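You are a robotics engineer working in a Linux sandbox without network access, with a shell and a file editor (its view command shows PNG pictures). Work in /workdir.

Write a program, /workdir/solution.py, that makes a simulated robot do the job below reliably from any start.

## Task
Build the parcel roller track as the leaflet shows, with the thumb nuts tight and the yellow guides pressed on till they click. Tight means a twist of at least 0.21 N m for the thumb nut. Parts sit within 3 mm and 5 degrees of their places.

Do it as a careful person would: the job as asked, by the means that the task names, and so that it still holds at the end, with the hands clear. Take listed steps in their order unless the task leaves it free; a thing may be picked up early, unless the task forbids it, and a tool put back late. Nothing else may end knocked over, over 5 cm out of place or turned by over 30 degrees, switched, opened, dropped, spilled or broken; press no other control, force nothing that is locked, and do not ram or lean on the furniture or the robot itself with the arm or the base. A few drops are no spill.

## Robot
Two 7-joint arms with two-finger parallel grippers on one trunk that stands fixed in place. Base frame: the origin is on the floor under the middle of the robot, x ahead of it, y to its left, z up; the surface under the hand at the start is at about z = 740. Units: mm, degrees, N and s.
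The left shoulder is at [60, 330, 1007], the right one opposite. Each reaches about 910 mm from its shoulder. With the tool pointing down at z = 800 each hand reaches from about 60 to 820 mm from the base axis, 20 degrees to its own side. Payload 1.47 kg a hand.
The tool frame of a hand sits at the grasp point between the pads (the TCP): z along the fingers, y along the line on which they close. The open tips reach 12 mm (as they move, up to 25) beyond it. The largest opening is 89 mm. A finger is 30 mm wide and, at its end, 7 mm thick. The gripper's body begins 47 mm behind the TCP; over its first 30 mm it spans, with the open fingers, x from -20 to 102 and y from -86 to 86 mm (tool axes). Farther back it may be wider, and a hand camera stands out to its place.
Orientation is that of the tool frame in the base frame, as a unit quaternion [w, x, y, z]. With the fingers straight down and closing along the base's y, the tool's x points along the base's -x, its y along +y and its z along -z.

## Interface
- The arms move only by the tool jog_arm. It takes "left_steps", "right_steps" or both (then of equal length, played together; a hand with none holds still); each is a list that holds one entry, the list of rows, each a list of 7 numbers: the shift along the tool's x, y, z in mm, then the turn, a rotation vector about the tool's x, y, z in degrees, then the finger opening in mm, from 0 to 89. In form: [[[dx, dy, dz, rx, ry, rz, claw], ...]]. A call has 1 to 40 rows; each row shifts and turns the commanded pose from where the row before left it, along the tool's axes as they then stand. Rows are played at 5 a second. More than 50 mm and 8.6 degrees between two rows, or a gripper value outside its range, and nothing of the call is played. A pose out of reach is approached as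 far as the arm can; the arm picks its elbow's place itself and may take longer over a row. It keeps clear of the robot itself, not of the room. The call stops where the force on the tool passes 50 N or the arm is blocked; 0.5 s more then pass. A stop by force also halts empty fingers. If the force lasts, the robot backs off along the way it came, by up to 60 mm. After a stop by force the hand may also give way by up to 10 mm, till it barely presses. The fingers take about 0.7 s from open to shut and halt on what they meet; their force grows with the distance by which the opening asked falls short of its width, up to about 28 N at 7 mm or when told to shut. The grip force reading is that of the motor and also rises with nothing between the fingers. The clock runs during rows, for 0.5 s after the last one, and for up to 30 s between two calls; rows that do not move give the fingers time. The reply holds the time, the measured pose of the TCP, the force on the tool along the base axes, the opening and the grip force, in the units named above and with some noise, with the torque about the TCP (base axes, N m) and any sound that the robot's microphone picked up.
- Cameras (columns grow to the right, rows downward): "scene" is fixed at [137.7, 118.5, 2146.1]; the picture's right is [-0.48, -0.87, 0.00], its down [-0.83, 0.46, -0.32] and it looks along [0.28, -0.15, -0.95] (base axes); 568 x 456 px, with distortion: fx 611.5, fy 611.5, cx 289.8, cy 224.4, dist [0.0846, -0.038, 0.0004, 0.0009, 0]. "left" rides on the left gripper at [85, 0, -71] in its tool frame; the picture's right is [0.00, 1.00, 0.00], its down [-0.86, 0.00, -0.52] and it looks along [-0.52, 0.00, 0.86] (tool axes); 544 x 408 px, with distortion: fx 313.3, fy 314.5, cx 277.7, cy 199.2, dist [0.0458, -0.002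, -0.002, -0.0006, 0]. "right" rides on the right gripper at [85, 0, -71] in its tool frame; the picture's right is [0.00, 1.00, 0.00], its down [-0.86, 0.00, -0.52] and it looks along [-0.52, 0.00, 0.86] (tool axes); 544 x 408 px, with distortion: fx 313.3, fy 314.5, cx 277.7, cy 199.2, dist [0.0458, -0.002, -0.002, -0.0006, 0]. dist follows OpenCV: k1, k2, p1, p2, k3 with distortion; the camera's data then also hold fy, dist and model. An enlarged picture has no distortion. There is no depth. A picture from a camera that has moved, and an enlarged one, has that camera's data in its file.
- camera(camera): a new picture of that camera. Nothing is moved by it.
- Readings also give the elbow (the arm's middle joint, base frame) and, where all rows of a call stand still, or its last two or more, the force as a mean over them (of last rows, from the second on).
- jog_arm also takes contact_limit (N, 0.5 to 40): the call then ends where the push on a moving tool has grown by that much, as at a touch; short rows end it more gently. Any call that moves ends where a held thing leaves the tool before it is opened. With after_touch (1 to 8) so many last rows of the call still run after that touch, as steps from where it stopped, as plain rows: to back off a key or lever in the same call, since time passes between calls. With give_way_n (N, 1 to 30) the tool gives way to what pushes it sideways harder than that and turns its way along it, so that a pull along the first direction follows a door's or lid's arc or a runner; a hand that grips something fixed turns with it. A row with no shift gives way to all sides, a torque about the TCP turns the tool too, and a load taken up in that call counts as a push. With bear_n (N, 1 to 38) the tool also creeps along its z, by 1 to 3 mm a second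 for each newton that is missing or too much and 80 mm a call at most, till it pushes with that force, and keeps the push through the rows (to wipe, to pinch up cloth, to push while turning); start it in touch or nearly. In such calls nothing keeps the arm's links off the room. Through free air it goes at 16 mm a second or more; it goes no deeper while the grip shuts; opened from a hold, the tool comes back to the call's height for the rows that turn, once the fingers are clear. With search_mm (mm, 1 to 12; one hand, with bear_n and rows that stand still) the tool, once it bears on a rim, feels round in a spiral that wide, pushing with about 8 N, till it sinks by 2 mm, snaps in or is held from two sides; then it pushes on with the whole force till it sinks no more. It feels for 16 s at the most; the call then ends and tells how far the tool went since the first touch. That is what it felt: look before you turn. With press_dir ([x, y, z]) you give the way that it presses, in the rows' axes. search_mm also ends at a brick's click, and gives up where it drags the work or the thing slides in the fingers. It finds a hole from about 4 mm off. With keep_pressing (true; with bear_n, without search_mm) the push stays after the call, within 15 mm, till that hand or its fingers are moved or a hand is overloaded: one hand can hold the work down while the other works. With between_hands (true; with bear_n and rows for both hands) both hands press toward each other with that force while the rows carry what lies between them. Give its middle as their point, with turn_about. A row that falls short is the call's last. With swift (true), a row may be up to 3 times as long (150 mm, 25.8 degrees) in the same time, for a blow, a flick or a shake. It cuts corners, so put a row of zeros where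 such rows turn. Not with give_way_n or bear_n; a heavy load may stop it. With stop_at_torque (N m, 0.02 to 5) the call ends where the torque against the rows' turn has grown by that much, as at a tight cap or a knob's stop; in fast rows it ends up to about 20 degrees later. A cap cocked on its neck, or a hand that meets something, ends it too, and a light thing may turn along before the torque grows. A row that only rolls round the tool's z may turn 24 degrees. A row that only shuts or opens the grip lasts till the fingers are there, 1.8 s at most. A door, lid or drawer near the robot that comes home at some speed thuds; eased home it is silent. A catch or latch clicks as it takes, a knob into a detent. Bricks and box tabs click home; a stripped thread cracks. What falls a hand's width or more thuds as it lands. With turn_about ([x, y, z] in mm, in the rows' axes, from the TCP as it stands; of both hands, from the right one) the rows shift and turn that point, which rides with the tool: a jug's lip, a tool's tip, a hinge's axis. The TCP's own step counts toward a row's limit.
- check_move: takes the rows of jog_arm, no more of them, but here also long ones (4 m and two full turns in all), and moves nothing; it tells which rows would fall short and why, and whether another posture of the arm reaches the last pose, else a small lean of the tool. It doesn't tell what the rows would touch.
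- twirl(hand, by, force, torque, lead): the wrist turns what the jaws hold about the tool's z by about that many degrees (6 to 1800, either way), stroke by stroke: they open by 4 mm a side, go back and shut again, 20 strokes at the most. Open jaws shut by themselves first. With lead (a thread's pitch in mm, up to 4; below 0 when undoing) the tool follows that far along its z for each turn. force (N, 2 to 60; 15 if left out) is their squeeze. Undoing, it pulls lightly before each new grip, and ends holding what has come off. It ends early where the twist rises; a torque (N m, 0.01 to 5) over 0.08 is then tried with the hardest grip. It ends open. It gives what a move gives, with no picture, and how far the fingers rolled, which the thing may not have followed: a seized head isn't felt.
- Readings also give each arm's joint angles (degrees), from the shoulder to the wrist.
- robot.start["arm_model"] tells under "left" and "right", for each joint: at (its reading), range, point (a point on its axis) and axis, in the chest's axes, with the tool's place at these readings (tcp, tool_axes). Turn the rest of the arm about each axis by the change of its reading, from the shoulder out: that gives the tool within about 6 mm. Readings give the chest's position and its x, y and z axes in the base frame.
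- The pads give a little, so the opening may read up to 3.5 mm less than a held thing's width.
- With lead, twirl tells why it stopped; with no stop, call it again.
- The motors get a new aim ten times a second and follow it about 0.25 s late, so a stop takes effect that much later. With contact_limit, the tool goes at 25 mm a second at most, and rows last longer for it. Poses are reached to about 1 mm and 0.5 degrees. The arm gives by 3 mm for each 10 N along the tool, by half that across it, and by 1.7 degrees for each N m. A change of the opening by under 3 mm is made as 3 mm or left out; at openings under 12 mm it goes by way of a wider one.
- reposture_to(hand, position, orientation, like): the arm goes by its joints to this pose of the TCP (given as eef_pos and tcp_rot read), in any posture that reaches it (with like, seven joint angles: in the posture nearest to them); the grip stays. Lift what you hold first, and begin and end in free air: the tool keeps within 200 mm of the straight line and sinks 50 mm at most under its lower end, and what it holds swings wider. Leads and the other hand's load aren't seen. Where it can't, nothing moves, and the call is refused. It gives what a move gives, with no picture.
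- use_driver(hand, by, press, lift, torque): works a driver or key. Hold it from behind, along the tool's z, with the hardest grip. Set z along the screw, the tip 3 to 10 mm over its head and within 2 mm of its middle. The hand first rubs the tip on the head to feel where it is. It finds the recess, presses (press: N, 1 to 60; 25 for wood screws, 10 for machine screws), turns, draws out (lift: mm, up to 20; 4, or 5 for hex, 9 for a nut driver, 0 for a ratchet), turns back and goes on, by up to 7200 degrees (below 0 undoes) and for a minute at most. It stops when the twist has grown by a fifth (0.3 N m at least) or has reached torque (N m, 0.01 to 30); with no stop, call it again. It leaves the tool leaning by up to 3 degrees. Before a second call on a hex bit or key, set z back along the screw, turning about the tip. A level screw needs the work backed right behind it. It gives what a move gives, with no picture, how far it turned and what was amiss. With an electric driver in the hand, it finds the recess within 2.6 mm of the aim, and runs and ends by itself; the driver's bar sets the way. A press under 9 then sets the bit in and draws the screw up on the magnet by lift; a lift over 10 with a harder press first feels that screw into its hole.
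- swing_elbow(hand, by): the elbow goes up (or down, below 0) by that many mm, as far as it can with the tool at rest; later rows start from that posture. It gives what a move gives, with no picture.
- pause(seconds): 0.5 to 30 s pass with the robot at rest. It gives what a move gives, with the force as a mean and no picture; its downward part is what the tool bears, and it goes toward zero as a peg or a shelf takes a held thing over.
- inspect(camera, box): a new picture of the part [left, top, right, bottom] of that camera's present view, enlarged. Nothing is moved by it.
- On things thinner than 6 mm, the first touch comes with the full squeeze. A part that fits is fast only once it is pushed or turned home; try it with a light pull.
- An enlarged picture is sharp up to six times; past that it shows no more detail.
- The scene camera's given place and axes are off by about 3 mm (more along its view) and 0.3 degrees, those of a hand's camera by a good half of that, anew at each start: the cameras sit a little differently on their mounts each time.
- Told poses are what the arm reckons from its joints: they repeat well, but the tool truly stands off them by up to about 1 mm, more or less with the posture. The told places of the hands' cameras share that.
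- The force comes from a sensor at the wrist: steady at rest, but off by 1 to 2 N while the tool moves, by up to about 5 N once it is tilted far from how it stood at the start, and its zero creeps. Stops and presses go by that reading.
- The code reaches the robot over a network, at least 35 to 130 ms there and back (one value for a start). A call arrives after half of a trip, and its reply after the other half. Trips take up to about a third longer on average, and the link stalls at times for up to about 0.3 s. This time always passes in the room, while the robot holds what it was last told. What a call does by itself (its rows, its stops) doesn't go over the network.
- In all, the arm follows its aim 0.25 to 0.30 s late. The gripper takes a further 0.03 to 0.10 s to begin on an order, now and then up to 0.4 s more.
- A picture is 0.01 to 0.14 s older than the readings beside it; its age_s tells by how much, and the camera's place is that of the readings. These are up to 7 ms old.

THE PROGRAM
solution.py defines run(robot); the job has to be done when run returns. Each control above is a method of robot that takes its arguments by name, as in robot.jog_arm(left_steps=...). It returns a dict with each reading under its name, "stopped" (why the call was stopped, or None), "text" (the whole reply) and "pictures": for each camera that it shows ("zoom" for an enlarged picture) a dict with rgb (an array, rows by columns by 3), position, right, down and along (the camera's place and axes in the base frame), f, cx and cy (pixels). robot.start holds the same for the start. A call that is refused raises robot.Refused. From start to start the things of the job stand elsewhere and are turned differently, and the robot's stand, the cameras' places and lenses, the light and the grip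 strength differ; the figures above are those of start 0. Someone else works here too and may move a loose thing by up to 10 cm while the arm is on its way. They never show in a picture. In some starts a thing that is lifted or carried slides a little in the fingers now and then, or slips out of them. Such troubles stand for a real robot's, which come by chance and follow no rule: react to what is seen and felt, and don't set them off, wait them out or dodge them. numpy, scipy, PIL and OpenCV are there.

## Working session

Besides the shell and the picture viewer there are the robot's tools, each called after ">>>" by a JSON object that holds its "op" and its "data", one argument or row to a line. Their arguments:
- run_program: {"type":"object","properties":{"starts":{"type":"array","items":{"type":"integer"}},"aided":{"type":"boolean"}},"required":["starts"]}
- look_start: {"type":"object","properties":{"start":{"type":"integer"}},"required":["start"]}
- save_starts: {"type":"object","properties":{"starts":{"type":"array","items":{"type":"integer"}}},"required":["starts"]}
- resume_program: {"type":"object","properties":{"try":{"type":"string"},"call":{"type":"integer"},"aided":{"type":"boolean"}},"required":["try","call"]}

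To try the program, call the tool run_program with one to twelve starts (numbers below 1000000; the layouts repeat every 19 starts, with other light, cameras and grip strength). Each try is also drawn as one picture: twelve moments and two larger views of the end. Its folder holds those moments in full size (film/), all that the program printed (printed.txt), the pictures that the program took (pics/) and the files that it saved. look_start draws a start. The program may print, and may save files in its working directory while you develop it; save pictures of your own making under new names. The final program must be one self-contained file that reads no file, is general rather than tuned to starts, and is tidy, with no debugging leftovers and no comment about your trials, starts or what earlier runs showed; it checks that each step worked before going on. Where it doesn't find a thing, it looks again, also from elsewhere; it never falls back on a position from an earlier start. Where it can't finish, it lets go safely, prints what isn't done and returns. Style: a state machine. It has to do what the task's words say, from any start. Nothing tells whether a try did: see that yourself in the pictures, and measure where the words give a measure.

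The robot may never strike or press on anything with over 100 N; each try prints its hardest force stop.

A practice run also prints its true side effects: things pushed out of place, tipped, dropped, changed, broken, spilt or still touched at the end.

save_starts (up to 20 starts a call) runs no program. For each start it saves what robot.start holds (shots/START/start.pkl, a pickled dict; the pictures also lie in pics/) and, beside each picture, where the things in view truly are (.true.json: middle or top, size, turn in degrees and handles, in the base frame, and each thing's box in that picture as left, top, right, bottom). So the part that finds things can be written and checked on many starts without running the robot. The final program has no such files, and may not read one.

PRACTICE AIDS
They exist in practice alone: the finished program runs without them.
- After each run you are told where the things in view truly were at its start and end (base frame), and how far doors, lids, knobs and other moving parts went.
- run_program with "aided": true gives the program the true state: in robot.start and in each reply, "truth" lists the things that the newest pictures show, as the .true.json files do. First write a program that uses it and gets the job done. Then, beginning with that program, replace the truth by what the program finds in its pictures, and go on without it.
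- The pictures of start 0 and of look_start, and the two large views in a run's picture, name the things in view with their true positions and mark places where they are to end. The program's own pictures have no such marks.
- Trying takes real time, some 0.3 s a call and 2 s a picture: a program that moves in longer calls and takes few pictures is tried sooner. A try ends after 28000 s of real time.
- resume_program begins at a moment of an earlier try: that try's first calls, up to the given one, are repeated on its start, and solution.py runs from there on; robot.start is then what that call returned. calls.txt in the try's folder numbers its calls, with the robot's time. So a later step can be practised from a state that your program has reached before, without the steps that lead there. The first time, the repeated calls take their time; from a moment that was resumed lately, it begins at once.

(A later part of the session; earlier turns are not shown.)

```bash
cd /workdir; cat dev/src/40_arm.py dev/src/50_plan.py
```

```text
# --------------------------------------------------------------------------------------------
# Arms
# --------------------------------------------------------------------------------------------

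DOWN = turn(x=180)
WIDE_OPEN = 89.0
ARM_STRETCH, WRIST_OFFSET, WRIST_TO_TCP, ROLL_LIMIT = 640.0, 76.0, 247.0, 150.0
GIVE_DOWN, GIVE_ACROSS = 0.4, 0.15      # mm per N
TOUCH, TUG = 3.0, 7.0                   # N
PARK_JOINTS, WORK_JOINTS = [-30, -10, 0, 130, 0, 60, 0], [0, 0, 0, 120, 0, 60, 0]


class Trouble(Exception):
    """A step did not work; the job has to look at the table again."""


def tool_pose(position, heading, lean=0.0):
    """Fingers down and the camera toward heading; lean tips the fingers toward the camera's side."""
    return shift(*position) @ turn(z=heading) @ DOWN @ turn(y=lean)


class Arm:
    """One arm with its gripper and camera. aim is the pose last commanded."""

    def __init__(self, robot, side):
        self.robot, self.side, self.reading = robot, side, robot.start
        chest = make_pose(robot.start["chest position"], np.transpose(robot.start["chest axes"]))
        self.shoulder = place(chest, robot.start["arm_model"][side]["point"][0])
        outward = math.copysign(1.0, self.shoulder[1])
        self.park_pose = tool_pose(self.shoulder + (200, 190 * outward, -7), 30 * outward)
        self.aim, self.opening = self.pose, self.width
        self.mount_fix, self.clicks = None, 0
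        self.lens = self.corrected(View(robot.start["pictures"][side]))

    @property
    def pose(self):
        w, x, y, z = self.reading[self.side + "_tcp_rot"]
        return make_pose(self.reading[self.side + "_eef_pos"],
                         Rotation.from_quat([x, y, z, w]).as_matrix())

    @property
    def width(self):
        return float(self.reading[self.side + "_width"])

    @property
    def force(self):
        return np.array(self.reading[self.side + "_contact_force"], float)

    @property
    def torque(self):
        return np.array(self.reading[self.side + "_wrist_torque"], float)

    @property
    def parked(self):
        return apart(self.aim, self.park_pose) < 20

    @property
    def twisted(self):
        """Whether the shoulder has swung round toward the end of its range."""
        return abs(self.reading[self.side + "_joint angles"][0]) > 110

    @property
    def grips(self):
        """Whether the fingers are shut on something."""
        return self.opening == 0 and self.width > 3

    def azimuth(self, point):
        return heading_of(point - self.shoulder)

    def slack(self, tool):
        """By how many mm the pose lies within reach; below 0 it does not."""
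        wrist = tool[:3, 3] - WRIST_TO_TCP * tool[:3, 2] - self.shoulder
        x, y, z = wrist @ tool[:3, :3]
        if abs(math.degrees(math.atan2(y, x))) > ROLL_LIMIT:
            return -100.0
        return ARM_STRETCH - math.hypot(z, math.hypot(x, y) - WRIST_OFFSET)

    def drawn_in(self, tool):
        """The pose, moved toward the shoulder by as much as it lies out of reach."""
        back = np.clip(1.5 * (3 - self.slack(tool)), 0, 30)
        return shift(*place(turn(z=self.azimuth(tool[:3, 3])), (-back, 0, 0))) @ tool

    def strain(self, tool):
        """A cost for working at the pose and just above it; infinite out of reach."""
        slack = min(self.slack(tool), self.slack(raised(tool, 50)) + 4)
        if slack < 5:
            return math.inf
        return max(30 - slack, 0) / 15 + abs(wrap(heading_of(tool[:3, 0]) - self.azimuth(tool[:3, 3]))) / 120

    def path(self, start, end, shares):
        """Poses on the line from start to end; the camera swings round the far side of the wrist."""
        ends = []
        for pose in (start, end):
            axis = np.cross((0, 0, -1), pose[:3, 2])
            angle = math.degrees(math.atan2(np.linalg.norm(axis), -pose[2, 2]))
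            tilt = axis * angle / max(np.linalg.norm(axis), 1e-12)
            outward = self.azimuth(pose[:3, 3])
            heading = outward + wrap(heading_of((turn(*-tilt) @ pose)[:3, 0]) - outward)
            ends.append(np.r_[pose[:3, 3], tilt, heading])
        return [twist(mix[:6]) @ turn(z=mix[6]) @ DOWN
                for mix in (ends[0] + share * (ends[1] - ends[0]) for share in shares)]

    def eased(self, start, end, step):
        """One pose per row, at most step apart, that starts and ends gently."""
        coarse = self.path(start, end, np.linspace(0, 1, 9))
        swing = sum(np.linalg.norm(untwist(invert(a) @ b)[3:]) for a, b in zip(coarse, coarse[1:]))
        needed = max(apart(start, end) / step, swing / 7.8)
        for count in itertools.count(1):
            rank = np.arange(1, count + 1)
            sizes = np.minimum(0.4 * np.minimum(rank, rank[::-1]), 1.0)
            if sizes.sum() >= needed:
                return self.path(start, end, sizes.cumsum() / sizes.sum())

    def rows_to(self, poses, opening=None):
        """The rows that lead through the poses; they become the aim."""
        self.opening = self.opening if opening is None else float(opening)
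        rows = []
        for pose in poses:
            rows.append([*untwist(invert(self.aim) @ pose).round(5).tolist(), self.opening])
            self.aim = pose
        return rows

    def play(self, rows, **options):
        """Plays the rows. Returns whether a touch that was asked for ended them."""
        for first in range(0, len(rows), 40):
            steps = {self.side + "_steps": [rows[first:first + 40]]}
            self.reading = self.robot.jog_arm(**steps, **options)
            self.clicks += bool(re.search("heard.*(snap|click)", self.reading["text"]))
            why = self.reading["stopped"]
            if why and options and "asked" in why:
                return True
            if why:
                self.aim = self.pose
                raise Trouble(f"the {self.side} arm stopped: {why}")
        return False

    def move(self, *stations, opening=None, step=45.0):
        """Goes through free air by way of the stations. The fingers move once it has left the first."""
        rows = []
        for station in stations:
            if not np.allclose(station, self.aim):
                rows += self.rows_to([*self.eased(self.aim, station, step), station])
            self.opening = self.opening if opening is None else float(opening)
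        self.play(rows or self.rows_to([self.aim] * 2))
        miss = untwist(invert(self.aim) @ self.pose)
        if np.linalg.norm(miss[:3]) > 6 or np.linalg.norm(miss[3:]) > 3:
            if np.linalg.norm(self.force) < TUG:
                self.aim = self.pose
            raise Trouble(f"the {self.side} arm fell short")
        self.aim = self.aim @ twist(miss * (1.0 if np.linalg.norm(miss[:3]) > 1.8 else 0.2))

    def feel(self, offset, limit, step=3.0):
        """Shifts the tool by offset until something pushes back. Returns whether it did."""
        start, offset = self.aim, np.asarray(offset, float)
        count = math.ceil(np.linalg.norm(offset) / step)
        rows = self.rows_to([shift(*offset * k / count) @ start for k in range(1, count + 1)])
        touched = self.play(rows, contact_limit=limit)
        if touched:
            gone = (self.pose[:3, 3] - start[:3, 3]) @ offset / (offset @ offset)
            self.aim = shift(*offset * gone) @ start
        return touched

    def lower(self, level, idle):
        """Lowers what is held till it rests below level or sinks no further. Returns whether it rests.

        It gives way to pushes from the side; idle is the force with the load hanging free.
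        """
        for _ in range(8):
            height = self.aim[2, 3]
            if not self.feel((0, 0, level - 13 - height), TOUCH, step=2):
                return False
            aside = (self.force - idle)[:2]
            if np.linalg.norm(aside) > 0.8:
                self.play(self.rows_to([shift(*2 * GIVE_ACROSS * aside) @ self.aim] * 2))
            if not level < self.aim[2, 3] < height - 1.2:
                break
        return True

    def tug(self, height):
        """Lifts what is held by height, gently. Returns whether it came, and was not held fast."""
        return not self.feel((0, 0, height), TUG + max(self.force[2], 0.0))

    def press(self, force):
        """From a touch, pushes down up to this force and eases off. Returns whether it clicked.

        It gives up where the fingers begin to slide off.
        """
        start, idle, clicks = self.pose, self.force, self.clicks
        for _ in range(25):
            push = self.force - idle
            if self.clicks > clicks or push[2] >= force or math.dist(start[:2, 3], self.pose[:2, 3]) > 3:
                break
            down = np.clip(GIVE_DOWN * (force - push[2]), 1.5, 4.0)
            self.play(self.rows_to([shift(*GIVE_ACROSS * push[:2], -down) @ self.aim] * 3))
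        self.play(self.rows_to([*self.eased(self.aim, self.pose, 20), self.pose]))
        return self.clicks > clicks

    def stroke(self, start, angle, opening, **stop):
        """Grips anew at start and rolls by angle. Returns whether the stop asked for ended it."""
        back, shares = untwist(invert(self.aim) @ start)[5], np.linspace(0, 1, 4)
        rows = self.rows_to([*(self.aim @ turn(z=back * share) for share in shares), start], opening)
        self.play(rows + self.rows_to([start], 0))
        rows = self.rows_to([start @ turn(z=angle * share) for share in (*shares[1:], 1)])
        met = self.play(rows, **stop)
        if met:
            self.aim = self.pose
        return met

    def set_fingers(self, opening):
        self.play(self.rows_to([self.aim] * 2, opening))

    def reposture(self, pose, like):
        x, y, z, w = Rotation.from_matrix(pose[:3, :3]).as_quat().tolist()
        self.reading = self.robot.reposture_to(hand=self.side, position=pose[:3, 3].tolist(),
                                               orientation=[w, x, y, z], like=like)
        self.aim = pose if apart(pose, self.pose) < 3 else self.pose

    def gate(self, azimuth):
        """A high pose well out from the shoulder, by which the arm leaves and enters its park.

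        It goes between the two by its joints; a straight line so near the shoulder would twist it.
        """
        return tool_pose(place(shift(*self.shoulder[:2], 960) @ turn(z=azimuth), (480, 0, 0)), azimuth)

    def park(self):
        if not self.parked:
            self.reposture(self.park_pose, PARK_JOINTS)

    def unpark(self, azimuth):
        if self.parked:
            self.reposture(self.gate(azimuth), WORK_JOINTS)

    def corrected(self, view):
        """The view of its camera, with the camera's mount corrected and the fingers masked."""
        if self.mount_fix is not None:
            view.pose = view.pose @ self.mount_fix
        view.blind |= view.mask([place(self.pose, corners) for corners in finger_blocks(self.width)])
        return view

    def picture(self):
        return self.robot.camera(camera=self.side)["pictures"][self.side]

    def look(self):
        return self.corrected(View(self.picture()))

    def vantage(self, centre, ahead, aside, height, heading):
        """The tool's pose for a wide view of the table; aside and heading count toward its own side."""
        outward = np.sign(self.shoulder[1])
        return tool_pose(centre + (ahead, outward * aside, height), outward * heading, 33)

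    def overview(self, vantage):
        """From its park, takes an enlarged view at the vantage and goes back."""
        self.reposture(vantage, WORK_JOINTS)
        view = self.corrected(enlarged_view(self.robot, self.side))
        self.park()
        return view

    def calibrate(self):
        """Finds how the camera truly sits, from how it sees the open fingers over several grounds."""
        views = []
        for lean, azimuth in itertools.product((40, 20), (-20, 0, 20)):
            self.unpark(azimuth)
            self.move(self.gate(azimuth) @ turn(y=lean), opening=WIDE_OPEN)
            views.append(View(self.picture()))
            views[-1].pose = camera = invert(self.pose) @ views[-1].pose
            if len(views) % 3 == 0 and (fit := fit_finger_tips(views)).match > WELL_SEEN:
                self.mount_fix = invert(camera) @ CAMERA_TILT @ invert(fit.pose) @ camera
                break
        self.move(self.gate(azimuth))
        self.park()

    def viewpoint(self, corners, heading):
        """The best tool pose from which the camera sees all the corners, or None."""
        centre, found = corners.mean(axis=0), []
        outward = self.azimuth(centre)
        for way, lean, distance in itertools.product(
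                (outward, *(heading + 45 * k for k in range(-4, 4))),
                (0, 15, 30, 45), (170, 210, 250, 300, 360)):
            tool = tool_pose((0, 0, 0), way, lean)
            camera = tool @ CAMERA_IN_TOOL
            ray = camera[:3, :3] @ (0, -0.1, 1)
            tool[:3, 3] = centre - distance * ray - camera[:3, 3]
            self.lens.pose = tool @ CAMERA_IN_TOOL
            if (tool[2, 3] > 850 and self.slack(tool) > 3
                    and self.lens.shows(self.lens.pixel(corners), 14).all()):
                cost = distance / 100 + abs(wrap(way - heading)) / 45 + abs(lean - 10) / 25
                found.append((cost, tool))
        return min(found, key=lambda entry: entry[0])[1] if found else None


def enlarged_view(robot, camera):
    """A camera's whole picture, put together from enlarged parts."""
    whole = robot.camera(camera=camera)["pictures"][camera]
    height, width = whole["rgb"].shape[:2]
    boxes = [[round(left * width), round(top * height),
              round((left + 0.375) * width), round((top + 0.375) * height)]
             for left, top in itertools.product((0.0, 0.3125, 0.625), repeat=2)]
    return stitch(whole, [robot.inspect(camera=camera, box=box)["pictures"]["zoom"] for box in boxes])
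# --------------------------------------------------------------------------------------------
# Planning
# --------------------------------------------------------------------------------------------

LEANS = (0, 10, -10, 20, -20, 30, 45, 60)
RELEASE_GAP = 6.0                       # by which the fingers open to let go
MIDWAY = shift(450, 0, MAT_Z)           # where both arms reach well
STROKE, THREAD_PITCH = 70.0, 1.25


@dataclass
class Plan:
    """How an arm takes a part, and where the part is to go."""
    arm: Arm
    part: Part
    grip: np.ndarray        # the tool's pose
    goal: np.ndarray        # the part's pose
    cost: float
    opening: float = WIDE_OPEN

    @property
    def held(self):
        return invert(self.grip) @ self.part.pose


def tilt_of(tool):
    return angle_between(tool[:3, 2], (0, 0, -1))


def grip_pose(lie, pose, spot, flip=0, lean=0):
    """The tool's pose that grips a part at a spot along its x."""
    inset = 5.0
    return (pose @ shift(spot, 0, lie.shape.high[2] - lie.depth + inset) @ turn(z=flip) @ DOWN
            @ turn(y=lean) @ shift(z=inset - tip_reach(lie.width)))


def rolled(pose, shape, roll):
    """The pose turned about the line along the foot of its shape."""
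    foot = shift(z=shape.low[2] + 2)
    return pose @ foot @ turn(x=roll) @ invert(foot)


def grips(arm, part, table):
    """The ways in which the arm can grip the part, as plans without a goal.

    Where the reach is short, the fingers roll a long part a little as they close on it.
    """
    lie = part.lie
    ways = range(0, 180, 30) if lie.is_round else (0,)
    rolls = (0, 6, -6, 9, -9, 12, -12) if part.kind.is_long else (0,)
    for way, spot, flip, lean in itertools.product(ways, lie.spots, (0, 180), LEANS):
        for roll in rolls:
            pose = rolled(part.pose @ turn(z=way), lie.shape, roll)
            grip = grip_pose(lie, pose, spot, flip, lean)
            if arm.strain(grip) == math.inf:
                continue
            failures = sum(apart(grip, failed) < 18 and abs(grip[:3, 1] @ failed[:3, 1]) > 0.95
                           for failed in table.failed_grips)
            blind = lie is GUIDE.upright and not shows_guide_end(grip @ CAMERA_IN_TOOL, pose)
            cost = (arm.strain(grip) + abs(spot) / 22 + abs(lean) / 15 + abs(roll) + 0.5 * arm.parked
                    + 3 * failures + 4 * blind)
            yield Plan(arm, replace(part, pose=pose), grip, None, cost)
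            break


def make_room(plan, things, goal_things=None):
    """Sets the plan's opening and lifts its grip so that the hand is clear. Returns whether it is."""
    lie, to_tool = plan.part.lie, invert(plan.held)
    least = overlap([(lie.shape, np.eye(4))], place(to_tool, hand_points(lie.width + 7)), 2.5)
    if goal_things:
        hand = place(plan.goal @ to_tool, hand_points(lie.width + RELEASE_GAP))
        least = max(least, overlap(goal_things, hand, 0.5) / max(plan.goal[2, 2], 1e-3))
    for gap, spare in ((20, 6), (13, 6), (8, 6), (8, 0)):
        hands = np.vstack([hand_points(lie.width + more) for more in (0, gap, gap + spare)])
        lift = max(0.0, least, overlap(things, place(plan.grip, hands), 1.0))
        if lift <= 15 * abs(to_tool[2, 0]) + 2:
            plan.grip, plan.opening = plan.part.pose @ raised(to_tool, lift), lie.width + gap
            plan.cost += lift / 4 + (spare == 0)
            return True
    return False


def cheapest(plans, is_clear, tries=150):
    """The cheapest of the plans that is clear. The test may add to a plan's cost."""
    best = None
    for plan in sorted(plans, key=lambda plan: plan.cost)[:tries]:
        if best and plan.cost >= best.cost:
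            break
        if is_clear(plan) and (not best or plan.cost < best.cost):
            best = plan
    return best


def carry_cost(arm, grip, tool):
    if tilt_of(tool) > 50:
        return math.inf
    return arm.strain(tool) + tilt_of(tool) / 30 + angle_between(grip[:3, 0], tool[:3, 0]) / 180


def plan_carry(arms, part, goals, table):
    """The best plan that takes the part to one of the goals, which are (cost, pose) pairs."""
    plans = []
    for plan in (plan for arm in arms for plan in grips(arm, part, table)):
        to_tool = invert(plan.held)
        for cost, goal in goals:
            cost += plan.cost + carry_cost(plan.arm, plan.grip, goal @ to_tool)
            if cost < math.inf:
                plans.append(replace(plan, goal=goal, cost=cost))
    things = table.things(but=part)
    return cheapest(plans, lambda plan: make_room(plan, things, things))


def slot_goals(table, slot):
    """The poses in which a part may be brought to the slot.

    To gain reach, a long one may come a little rolled about its foot.
    """
    seat = raised(table.bed @ table.seat(slot), slot.kind.proud)
    ways = range(0, 360, 30) if slot.kind is NUT else (0, 180)
    rolls = np.arange(-15, 15.1, 1.5) if slot.kind.is_long else (0,)
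    return [(abs(roll) / 4 + roll ** 2 / 20, rolled(seat @ turn(z=way), slot.kind.upright.shape, roll))
            for way in ways for roll in rolls]


def mat_goals(table, part, tipped=False, count=8):
    """Poses on free spots of the mat, near where both arms reach. tipped stands the part's x up."""
    shape, goals = part.lie.shape, []
    reach = shape.size.max() / 2
    half = (reach + 8, 40) if part.kind.is_long else (reach + 25, reach + 25)
    room = block(*(np.linspace(-h, h, round(h / 3)) for h in half), (0.5,))
    foot = room[[0, -1]].clip(-140, 140)
    height = shape.high[0 if tipped else 2]
    things = table.things(but=part)
    spots = [(apart(spot, MIDWAY) / 100 + way / 30, spot) for x, y, way in
             itertools.product(range(-400, 401, 15), range(-190, 100, 20), (0, 90))
             for spot in [table.room @ shift(x, y, MAT_Z - BED_Z) @ turn(z=way)]]
    for cost, spot in sorted(spots, key=lambda entry: entry[0]):
        on_mat = within(MAT_RANGES, place(invert(table.room) @ spot, foot)).all()
        if on_mat and overlap(things, place(spot, room), 0.0) <= 0:
            goals += [(cost, raised(spot, height) @ turn(z=way) @ turn(y=-90 * tipped))
                      for way in ((0, 180) if part.kind.is_long else range(0, 360, 45))]
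            count -= 1
        if not count:
            break
    return goals


def plan_held(arm, part, held, goals, table):
    """The plan with the best of the goals for a part that is in the hand already, or None."""
    plans = [Plan(arm, part, goal @ invert(held), goal, cost + carry_cost(arm, arm.aim, goal @ invert(held)))
             for cost, goal in goals]
    hand, things = hand_points(round(part.lie.width + RELEASE_GAP)), table.things()
    return cheapest([plan for plan in plans if plan.cost < math.inf],
                    lambda plan: overlap(things, place(plan.grip, hand), 0.0) < 1.5)


def taker_grip(part, pose, spot):
    """The upright pose of a part held at the meeting, and the other hand's grip beside spot."""
    upright = pose @ turn(x=part.lie.roll)
    along = (pose @ shift(spot))[:3, 3] - pose[:3, 3]
    spot = -math.copysign(part.kind.passing[1], along @ upright[:3, 0])
    return upright, grip_pose(part.kind.upright, upright, spot, 0 if upright[0, 0] > 0 else 180)


def plan_turn_over(arms, part, table):
    """The best plan by which one hand offers a long part so that the other gets it upright."""
    plans, meeting = [], shift(np.clip(table.room[0, 3] - 130, 480, 600), 0, 950)
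    for giver, taker in (arms, arms[::-1]):
        roll = -math.copysign(part.lie.roll / 2, giver.shoulder[1])
        for plan, way in itertools.product(grips(giver, part, table), (0, 180)):
            goal = meeting @ turn(x=roll) @ turn(z=way)
            offer, spot = goal @ invert(plan.held), invert(plan.held)[0, 3]
            upright, take = taker_grip(part, goal, spot)
            if (abs(spot) > 0.75 * part.kind.passing[0] and upright[2, 2] > -0.1 and offer[0, 0] > 0.9
                    and min(giver.slack(offer), taker.slack(take)) > 20):
                plans.append(replace(plan, goal=goal))
    things = table.things(but=part)
    return cheapest(plans, lambda plan: make_room(plan, things))


def plan_stroke(arms, knob, table, slot):
    """The arm and the tool's pose at the start of a stroke, for turning a nut by its knob.

    In mid stroke the fingers close across the rail; where the reach is short the tool leans outward.
    """
    plans, opening = [], 42
    for arm, way, tilt in itertools.product(arms, (0, 180), range(0, 21, 4)):
        outward = turn(z=arm.azimuth(knob))
        start = (shift(*knob) @ outward @ turn(y=-tilt) @ invert(outward)
                 @ turn(z=heading_of(table.bed[:3, 0]) + way + STROKE / 2) @ DOWN
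                 @ shift(z=6 - tip_reach(NUT.upright.width)))
        strain = max(arm.strain(start), arm.strain(start @ turn(z=STROKE)))
        if strain < math.inf:
            plans.append(Plan(arm, None, start, None, strain + tilt / 3.5 + arm.parked, opening))
    things = table.things(but=slot)
    swept = np.vstack([place(turn(z=angle), hand_points(opening)) for angle in (0, STROKE)])
    return cheapest(plans, lambda plan: overlap(things, place(plan.grip, swept), 0.0) <= 0)


def plan_press(arms, point, table, slot):
    """The arm and the tool's pose for pressing on point with the tips of the shut fingers."""
    plans = []
    for arm, lean in itertools.product(arms, (0, 10, 20, 30, 40)):
        tool = tool_pose(point, arm.azimuth(point), lean) @ shift(14 * (lean > 0), 0, -tip_reach(0))
        if arm.strain(tool) < math.inf:
            plans.append(Plan(arm, None, tool, None, arm.strain(tool) + lean / 10 + arm.parked))
    things = table.things(but=slot)
    return cheapest(plans, lambda plan: overlap(things, place(plan.grip, hand_points(0)), 0.0) <= 0)


def route(arm, target, points, things, margin, level=0.0):
    """Stations up, across and down, as low as lets the tool's points pass over the things."""
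    level = max(level, min(arm.aim[2, 3], target[2, 3]))
    count = 3 + round(apart(arm.aim, target) / 12 + angle_between(arm.aim[:3, 0], target[:3, 0]) / 5)
    while True:
        ends = [arm.drawn_in(raised(pose, level - pose[2, 3])) if level > pose[2, 3] else pose
                for pose in (arm.aim, target)]
        swept = np.vstack([place(pose, points) for pose in arm.path(*ends, np.linspace(0, 1, count))])
        lift = overlap(things, swept, margin)
        if lift <= 0:
            return [*ends, target]
        level += lift + 1


def peck_offsets(kind):
    """Small offsets from a place at which to feel for it, the nearest first."""
    steps = {tuple(np.multiply(k, np.sign(kind.pecks))) for k in itertools.product(range(-2, 3), repeat=3)}
    nearest = sorted(steps, key=lambda k: (np.square(k) @ (0.8, 0.9, 1), k))[:13]
    return [shift(x, y) @ turn(z=angle) for x, y, angle in np.multiply(nearest, kind.pecks)]
```

```bash
cd /workdir; cat dev/src/60_job.py
```

```text
# --------------------------------------------------------------------------------------------
# The job
# --------------------------------------------------------------------------------------------

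MOST_TROUBLES, MOST_TRIES, MOST_STROKES = 24, 12, 48
FREE_AIR_Z = 885.0          # a hand above this is clear of the track and all parts
WORK_X = 650.0              # how far ahead the bed is looked for first
SWING, WIDE_SWING = 5, 25   # by which a carried part may turn between the pads; in a poor grip
VANTAGES = ((-210, 250, 510, 0), (-140, 430, 380, 20), (-140, 90, 380, -20))
TIGHT = 0.3                 # N m, with a margin over the 0.21 asked for
OUT_OF_PLACE = "may have left its seat"


class State(Enum):
    CALIBRATE = auto()      # find how the hand cameras sit
    FIND_BED = auto()       # find the bed, and with it the mat
    CHECK_BED = auto()      # look at it closely
    SURVEY = auto()         # find the loose parts
    CHOOSE = auto()         # take the next place in the leaflet's order, and a part for it
    LOOK = auto()           # look at that part closely
    APPROACH = auto()       # plan, and bring the open hand over it
    GRIP = auto()
    TURN_OVER = auto()      # pass a long part that lay the wrong way up to the other hand
    SET_DOWN = auto()       # put it on the mat, to take it anew
    PLACE = auto()          # bring it to its place and feel it in
    CHECK = auto()          # see that it sits there
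    TIGHTEN = auto()
    PRESS = auto()
    REVIEW = auto()         # look over the whole track after a step of the leaflet
    RECOVER = auto()        # let go and get clear after a trouble
    END = auto()


def squared(held):
    """A part's pose in the tool frame once the pads have centred and aligned it."""
    x = held[:3, 0] * (1, 0, 1) / math.hypot(held[0, 0], held[2, 0])
    y = np.array([0.0, math.copysign(1.0, held[1, 1]), 0.0])
    return make_pose(held[:3, 3] * (1, 0, 1), np.c_[x, y, np.cross(x, y)])


class Job:
    """The state machine. Each state is the method of its name, and returns the next state."""

    def __init__(self, robot):
        self.robot = robot
        self.arms = [Arm(robot, side) for side in ("right", "left")]
        self.arm = self.arms[0]         # the one at work; the other is parked
        self.table, self.bed_known = None, False
        self.slot = self.part = self.plan = self.close_up = self.after_grip = None
        self.held = None                # the pose of self.part in the tool frame while it is held
        self.phantoms, self.reviewed = [], set()
        self.troubles = 0

    def run(self):
        state = State.CALIBRATE
        while state is not State.END:
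            state = self.step(state)
        slots = self.table.slots if self.table else make_slots()
        left = [f"the {slot.kind.name} of place {number} {slot.doubt or 'is not fitted'}"
                for number, slot in enumerate(slots, 1) if slot.doubt or not slot.done]
        print("Not done: " + "; ".join(left) if left else "The roller track is built.")

    def step(self, state):
        try:
            return getattr(self, state.name.lower())()
        except (Trouble, self.robot.Refused) as trouble:
            print(f"Trouble in {state.name}: {trouble}")
            self.troubles += 1
            for arm in self.arms:
                if not isinstance(trouble, Trouble):
                    arm.aim = arm.pose
            if self.troubles > MOST_TROUBLES + 3:
                return State.END
            carrying = self.held is not None and self.arm.grips
            return State.SET_DOWN if carrying and state is not State.SET_DOWN else State.RECOVER

    # ---- moving and looking ----

    def go(self, arm, target, opening=None, swing=SWING):
        """Takes the arm and its load to the target, over all that is in the way."""
        if arm is not self.arm:
            self.park()
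            self.arm = arm
        arm.unpark(arm.azimuth(target[:3, 3]))
        things = self.table.things() if self.table else []
        points = np.vstack([hand_points(round(width)) for width in (arm.width, opening or arm.width)])
        if self.held is None:
            level = FREE_AIR_Z - 15 if math.dist(arm.aim[:2, 3], target[:2, 3]) > 120 else 0
            arm.move(*route(arm, target, points, things, 12, level), opening=opening)
        else:
            points = np.vstack([points, *(place(turn(y=angle) @ self.held, self.part.lie.shape.skin)
                                          for angle in (-swing, swing))])
            arm.move(*route(arm, target, points, things, 9), step=30)

    def park(self):
        arm = self.arm
        try:
            if not arm.parked:
                self.go(arm, arm.gate(arm.azimuth(arm.aim[:3, 3])), WIDE_OPEN)
        except Trouble:
            if arm.pose[2, 3] < FREE_AIR_Z:
                raise
        arm.park()

    def view_of(self, corners, arm, heading=None):
        """A hand camera's view of the corners; that arm's if it can get there."""
        for arm in sorted(self.arms, key=lambda other: other is not arm):
            way = heading_of(arm.aim[:3, 0]) if heading is None else heading
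            tool = arm.viewpoint(corners, way)
            if tool is not None:
                self.go(arm, tool, WIDE_OPEN)
                return arm.look()
        raise Trouble("no hand camera can see the place")

    def nearer_arm(self, point):
        return min(self.arms, key=lambda arm: math.dist(arm.shoulder, point))

    def overviews(self):
        """Sets of views of the whole table: both hands' from several places, then the scene camera's."""
        self.park()
        for arm in self.arms:
            arm.park()
        centre = self.table.room[:3, 3] if self.table else np.array([WORK_X, 0.0, BED_Z])
        for spot in VANTAGES:
            poses = {arm: arm.vantage(centre, *spot) for arm in self.arms}
            yield (arm.overview(pose) for arm, pose in poses.items() if arm.slack(pose) > 5)
        yield [enlarged_view(self.robot, "scene")]

    def locate_track(self, view, least=SEEN):
        """Updates the bed's pose from a hand camera's view of it and its rails."""
        table = self.table
        others = table.laid(NUT, GUIDE, STOP)
        if self.held is not None:
            others.append((self.part.lie.shape, self.arm.pose @ self.held))
        prior = on_mat(table.bed)
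        rough = search([view], table.track, prior, (5, 5, 0, 0, 0, 1.25), others)
        fit = refine([view], table.track, rough, (1.7, 1.7, 0.7, 0.01, 0.01, 0.4), others, prior)
        self.bed_known = fit.match > least
        if not self.bed_known:
            raise Trouble("the bed is not where it was")
        table.bed = fit.pose

    def locate_held(self, view):
        """Updates how the part sits in the fingers. Returns whether the view shows it there."""
        fit = fit_held_guide if self.part.kind is GUIDE else fit_held
        pose = fit(view, self.part.lie, self.arm.pose @ self.held)
        if pose is not None:
            self.held = invert(self.arm.pose) @ pose
        return pose is not None

    def locate_laid(self, view, slot):
        """The pose, in the bed's frame, in which the view shows the slot's part; or None."""
        table, shape = self.table, slot.kind.upright.shape
        others, expected = table.assembly(but=slot), table.bed @ slot.found
        spans = (15 if slot.kind is GUIDE else 6, 6, 0, 0, 0, 30 if slot.kind is NUT else 2)
        near, astray = (refine([view], shape, pose, (1, 1, 1, 0.1, 1, 10), others)
                        for pose in (expected, search([view], shape, expected, spans, others)))
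        fit = astray if astray.match > near.match + 0.03 else near
        return invert(table.bed) @ fit.pose if fit.match > SEEN else None

    def make_plan(self):
        """How to take the part, and the state that follows the grip."""
        part, table = self.part, self.table
        if part.lie is part.kind.upright:
            plan, after = plan_carry(self.arms, part, slot_goals(table, self.slot), table), State.PLACE
        elif part.kind.is_long:
            plan, after = plan_turn_over(self.arms, part, table), State.TURN_OVER
        else:
            plan, after = plan_carry(self.arms, part, mat_goals(table, part, True), table), State.SET_DOWN
        if plan is None:
            plan, after = plan_carry(self.arms, part, mat_goals(table, part), table), State.SET_DOWN
        return plan, after

    def update_part(self, part):
        self.table.loose = [part] + [other for other in self.table.loose if other is not self.part
                                     and not (other.kind is part.kind and clash(other, part))]
        self.part = part

    def let_go(self):
        self.arm.set_fingers(round(self.part.lie.width + RELEASE_GAP))
        self.held = None

    def leave_in(self, slot, fast):
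        """Lets go of the part in the slot; fast tells whether it has caught there."""
        self.let_go()
        self.slot, slot.engaged = slot, fast
        self.table.record(slot, raised(self.table.seat(slot), slot.kind.proud))
        return State.CHECK

    def take_again(self, found, why):
        """Counts the slot's part as loose again, where it was found."""
        slot, table = self.slot, self.table
        print(f"The {slot.kind.name} {why}; it is taken again.")
        table.loose.append(Part(slot.kind, slot.kind.upright, table.bed @ found))
        table.record(slot, None)
        return State.CHOOSE

    def finish_slot(self):
        kind, self.slot.done = self.slot.kind, True
        if kind in self.reviewed or not all(slot.done for slot in self.table.slots_of(kind)):
            return State.CHOOSE
        return State.REVIEW

    # ---- states ----

    def calibrate(self):
        for arm in self.arms:
            arm.park()
        for arm in self.arms[::-1]:
            self.arm = arm
            arm.calibrate()
        return State.FIND_BED

    def find_bed(self):
        for view in itertools.chain.from_iterable(self.overviews()):
            seen = find_track(view, self.table.built() if self.table else BED)
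            if seen is not None:
                self.table = self.table or Table(seen)
                self.table.bed = seen
                return State.CHECK_BED
        raise Trouble("the bed is nowhere to be seen")

    def check_bed(self):
        table = self.table
        view = self.view_of(place(table.bed, BED.box), self.arm, 0)
        table.bed = search([view], table.built(), on_mat(table.bed), (28, 28, 0, 0, 0, 4))
        self.locate_track(view, PLAINLY_SEEN)
        if self.slot is None:
            table.room = on_mat(table.bed)
        return State.SURVEY

    def survey(self):
        table, found = self.table, []
        wanted = [slot.kind for slot in table.slots if slot.found is None]
        for views in self.overviews() if wanted else ():
            found = find_parts(list(views), table, self.phantoms, found)
            if sum(sureness > PLAINLY_SEEN for sureness, _ in found) == len(wanted):
                break
        table.loose = [part for _, part in found]
        if wanted and not any(part.kind is wanted[0] for part in table.loose):
            self.phantoms, self.troubles = [], self.troubles + MOST_TROUBLES // 3
            raise Trouble(f"no {wanted[0].name} is to be seen")
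        return State.CHOOSE

    def choose(self):
        table = self.table
        slot = self.slot = next((slot for slot in table.slots if not slot.done), None)
        if slot is None or (slot.tries >= MOST_TRIES and not slot.engaged):
            self.park()
            return State.END
        if slot.tries >= MOST_TRIES:
            slot.doubt = "may not be fast"
            return self.finish_slot()
        slot.tries += 1
        if self.arm.twisted:
            self.park()
        if slot.found is not None:
            return State.CHECK
        self.part = table.part_for(slot)
        return State.LOOK if self.part else State.SURVEY

    def look(self):
        guess, kind, table = self.part, self.part.kind, self.table
        plan, _ = self.make_plan()
        arm = plan.arm if plan else self.nearer_arm(guess.pose[:3, 3])
        heading = heading_of(plan.grip[:3, 0]) if plan else 0
        heading += 100 * sum(apart(phantom.pose, guess.pose) < 30 for phantom in self.phantoms)
        view = self.view_of(place(guess.pose, guess.lie.shape.box), arm, heading)
        part, fit = fit_best(view, kind, look_alikes(kind, guess.pose), table, True)
        if fit.match < PLAINLY_SEEN:
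            paint_out_assembly(view, table)
            nearby = bar_candidates(view, kind.paint, kind.bar, guess.pose, [(-240, 240)] * 2, 3)
            part, fit = fit_best(view, kind, [*(pose for _, pose in nearby), guess.pose], table, True)
        if fit.match < SEEN or not table.spans(part):
            self.phantoms.append(guess)
            raise Trouble(f"the {kind.name} is not where it seemed to be")
        self.close_up = view
        self.update_part(fit_closely([view], part, table))
        return State.APPROACH if apart(part.pose, guess.pose) < 25 else State.CHOOSE

    def approach(self):
        part = self.part
        plan, self.after_grip = self.make_plan()
        if plan is None:
            self.table.awkward.append(part.pose)
            raise Trouble(f"no hand can get at the {part.kind.name}")
        self.go(plan.arm, raised(plan.grip, part.lie.depth + 40), plan.opening)
        view, shape, others = plan.arm.look(), part.lie.shape, self.table.assembly()
        rough = search([view], shape, part.pose, (5, 5, 0, 0, 0, 2), others)
        fit = refine([view], shape, rough, (3, *LEVEL_SPREAD[1:]), others)
        if fit.match < SEEN:
            return State.CHOOSE
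        self.update_part(fit_closely([self.close_up, view], replace(part, pose=fit.pose), self.table))
        if self.part.lie is not part.lie or apart(self.part.pose, part.pose) > 6:
            return State.CHOOSE
        moved = self.part.pose @ invert(part.pose)
        if part.lie.is_round or angle_between(moved[:3, 0], (1, 0, 0)) > 90:
            moved = shift(*self.part.pose[:3, 3] - part.pose[:3, 3])
        self.plan = replace(plan, grip=moved @ plan.grip, part=replace(plan.part, pose=moved @ plan.part.pose))
        return State.GRIP

    def grip(self):
        arm, plan, part = self.arm, self.plan, self.part
        above = part.lie.depth + 5
        self.table.failed_grips.append(plan.grip)
        arm.move(raised(plan.grip, above))
        if arm.feel((0, 0, -above), TOUCH + 1, step=4) and arm.pose[2, 3] > plan.grip[2, 3] + 4:
            raise Trouble(f"the fingers met something on their way to the {part.kind.name}")
        arm.set_fingers(0)
        if not -4.5 < arm.width - part.lie.width < 3:
            width = arm.width
            arm.set_fingers(plan.opening)
            raise Trouble(f"the fingers shut to {width} mm on the {part.kind.name}")
        self.table.failed_grips.pop()
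        self.held = squared(invert(arm.pose) @ plan.part.pose)
        self.table.loose.remove(part)
        if part.kind is ROLLER and not self.table.over_bed(part.pose[:3, 3]):
            self.table.chocks.append(levelled(part.pose))
        if arm.tug(12):
            return self.after_grip
        for slot in self.table.empty_slots(part.kind):
            if apart(part.pose, self.table.bed @ slot.home) < 10:
                return self.leave_in(slot, fast=True)
        self.let_go()
        self.table.awkward.append(part.pose)
        raise Trouble(f"the {part.kind.name} is held fast")

    def turn_over(self):
        giver, part, table = self.arm, self.part, self.table
        taker = next(arm for arm in self.arms if arm is not giver)
        offer = self.plan.goal @ invert(self.held)
        giver.move(raised(giver.aim, 70), step=30)
        self.go(giver, offer, swing=WIDE_SWING)
        if not (self.locate_held(giver.look()) and giver.grips):
            raise Trouble(f"the {part.kind.name} is not in the fingers as it was")
        upright, take = taker_grip(part, giver.pose @ self.held, invert(self.held)[0, 3])
        ready = take @ shift(z=-70)
        try:
            taker.unpark(0)
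            taker.move(ready, opening=45)
            taker.move(take @ shift(z=-30))
            if taker.feel(30 * take[:3, 2], TOUCH + 1):
                raise Trouble(f"the other hand bumped into the {part.kind.name}")
            taker.set_fingers(0)
            if not -4.5 < taker.width - part.kind.upright.width < 3:
                raise Trouble(f"the other hand missed the {part.kind.name}")
        except Trouble:
            taker.set_fingers(45)
            taker.move(taker.aim @ shift(z=-70), taker.gate(0))
            taker.park()
            raise
        self.part, self.arm = Part(part.kind, part.kind.upright, upright), taker
        self.held, self.plan = squared(invert(taker.pose) @ upright), None
        giver.set_fingers(50)
        giver.move(giver.aim @ shift(z=-70), giver.gate(0))
        giver.park()
        if part.kind is RAIL:
            self.plan = plan_held(taker, self.part, self.held, slot_goals(table, self.slot), table)
        return State.PLACE if self.plan else State.SET_DOWN

    def set_down(self):
        arm, part, table = self.arm, self.part, self.table
        if not arm.tug(12):
            raise Trouble(f"the {part.kind.name} is held fast")
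        tipped = self.plan is not None and abs(self.plan.goal[2, 0]) > 0.9
        plan = plan_held(arm, part, self.held, mat_goals(table, part, tipped), table)
        if plan is None:
            raise Trouble(f"there is no room to set the {part.kind.name} down")
        goal = plan.goal
        self.go(arm, raised(goal, 25) @ invert(self.held), swing=WIDE_SWING)
        above = 8 if self.locate_held(arm.look()) else 25
        arm.move(raised(goal, above) @ invert(self.held))
        arm.feel((0, 0, -above - 12), TOUCH, step=2)
        self.let_go()
        table.loose.append(Part(part.kind, part.kind.upright, goal @ turn(y=90)) if tipped
                           else replace(part, pose=goal))
        grip = arm.aim
        arm.move(raised(grip, 45))
        if self.plan is not None and self.after_grip is not State.SET_DOWN:
            table.failed_grips.append(grip)
            self.park()
        return State.CHOOSE if self.bed_known else State.FIND_BED

    def place(self):
        arm, slot, table, kind = self.arm, self.slot, self.table, self.slot.kind
        in_bed = invert(table.bed) @ self.plan.goal
        leeway = 3.2 + kind.upright.shape.high[1] * abs(in_bed[2, 1]) * (kind is not ROLLER)
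        droop = 0.1 * abs(invert(self.held)[0, 3])
        self.go(arm, raised(self.plan.goal, kind.entry + 10 + droop) @ invert(self.held))
        idle = arm.force
        for peck in peck_offsets(kind):
            view = arm.look()
            if not self.locate_held(view):
                raise Trouble(f"the {kind.name} is not in the fingers as it was")
            self.locate_track(view)
            tool = table.bed @ in_bed @ peck @ invert(self.held)
            hand = place(tool, hand_points(round(kind.upright.width + RELEASE_GAP)))
            if arm.slack(tool) < 0 or overlap(table.things(), hand, 0.0) > 2:
                raise Trouble(f"the {kind.name} has slid too far in the fingers")
            arm.move(raised(tool, kind.entry + 4), step=20)
            touched = arm.lower(tool[2, 3] + leeway, idle)
            clicked = touched and kind.bedding > 0 and arm.press(kind.bedding)
            if clicked or (touched and arm.pose[2, 3] - tool[2, 3] < leeway):
                return self.leave_in(slot, fast=clicked)
            if not arm.tug(max(tool[2, 3] + kind.entry + 10 - arm.aim[2, 3], 6)):
                return self.leave_in(slot, fast=True)
        raise Trouble(f"the {kind.name} does not go into its place")

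    def check(self):
        slot, table, kind = self.slot, self.table, self.slot.kind
        view = self.view_of(place(table.bed @ slot.found, kind.upright.shape.box), self.arm)
        self.locate_track(view)
        found = self.locate_laid(view, slot)
        sideways, high, angle = table.misfit(slot, found)
        if sideways < 2.3 and high < kind.proud + 3.3 and angle < (2 if kind.is_long else 6):
            table.record(slot, found)
        elif not slot.engaged:
            return self.take_again(slot.found if found is None else found, "does not sit in its place")
        if kind is NUT:
            return State.TIGHTEN
        return State.PRESS if kind.push else self.finish_slot()

    def tighten(self):
        slot, table = self.slot, self.table
        height = float(np.clip(slot.found[2, 3] - slot.home[2, 3], 0, NUT.proud))
        plan = plan_stroke(self.arms, place(table.bed @ slot.home, (0, 0, KNOB_Z + height)), table, slot)
        if plan is None:
            raise Trouble("no hand can turn the thumb nut")
        arm, start = plan.arm, plan.grip
        self.go(arm, raised(start, 28), plan.opening)
        if arm.feel((0, 0, -28), TOUCH + 1, step=4):
            raise Trouble("the fingers met something on their way to the thumb nut")
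        idle, stops, slot.engaged = arm.force, 0, True
        for count in range(MOST_STROKES):
            late = 0 if height else 10 * (count % 3)    # to meet the ribs of a nut at rest anew
            stops += arm.stroke(start @ turn(z=late), STROKE - late, plan.opening, stop_at_torque=TIGHT)
            if not -4.5 < arm.width - NUT.upright.width < 5:
                slot.engaged = False
                raise Trouble("the thumb nut is not between the fingers")
            if stops == 2:
                arm.stroke(start, STROKE, plan.opening)     # a stop lets the hand settle back a little
                arm.set_fingers(plan.opening)
                slot.found = slot.home
                return self.finish_slot()
            sink = min(height, THREAD_PITCH * STROKE / 360)
            start = shift(*GIVE_ACROSS / 3 * (arm.force - idle)[:2], -sink) @ start
            height -= sink
            slot.found = raised(slot.home, height)
        arm.set_fingers(plan.opening)
        return self.take_again(slot.found, "does not get tight")

    def press(self):
        slot, table, kind = self.slot, self.table, self.slot.kind
        top = place(table.bed @ slot.found, (0, 0, kind.upright.shape.high[2]))
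        plan = plan_press(self.arms, top, table, slot)
        if plan is None:
            raise Trouble(f"no hand can press on the {kind.name}")
        arm = plan.arm
        self.go(arm, raised(plan.grip, 20), 0)
        if not arm.feel((0, 0, -30), TOUCH, step=2):
            raise Trouble(f"the {kind.name} is not under the fingers")
        slot.engaged |= arm.press(kind.push)
        high = arm.pose[2, 3] - plan.grip[2, 3] + slot.found[2, 3] - slot.home[2, 3]
        arm.move(raised(arm.aim, 25))
        if not slot.engaged and (kind is GUIDE or high > 2.8):
            return self.take_again(slot.found, "has not gone home")
        slot.found = raised(slot.found, slot.home[2, 3] - slot.found[2, 3])
        return self.finish_slot()

    def review(self):
        table, kind = self.table, self.slot.kind
        view = self.view_of(place(table.bed, BED.box), self.arm, 0)
        self.locate_track(view)
        self.reviewed.add(kind)
        for slot in table.slots:
            if slot.found is not None:
                found = self.locate_laid(view, slot)
                sideways, high, angle = table.misfit(slot, found)
                if sideways < 3 and high < 3 and angle < 5:
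                    slot.doubt = slot.doubt.replace(OUT_OF_PLACE, "")
                    if slot.kind is RAIL and kind is NUT:
                        table.record(slot, found)
                elif slot.kind is kind:
                    slot.done = False
                else:
                    slot.doubt = OUT_OF_PLACE
        return State.CHOOSE

    def recover(self):
        arm = self.arm
        if self.held is not None and arm.grips:
            arm.feel((0, 0, TABLE_Z - arm.aim[2, 3]), TOUCH, step=4)
        self.held = None
        arm.set_fingers(min(round(arm.width + RELEASE_GAP), WIDE_OPEN))
        self.park()
        if self.troubles > MOST_TROUBLES:
            return State.END
        if self.table is None:
            return State.CALIBRATE
        return State.CHECK_BED if self.bed_known else State.FIND_BED


def run(robot):
    Job(robot).run()
```

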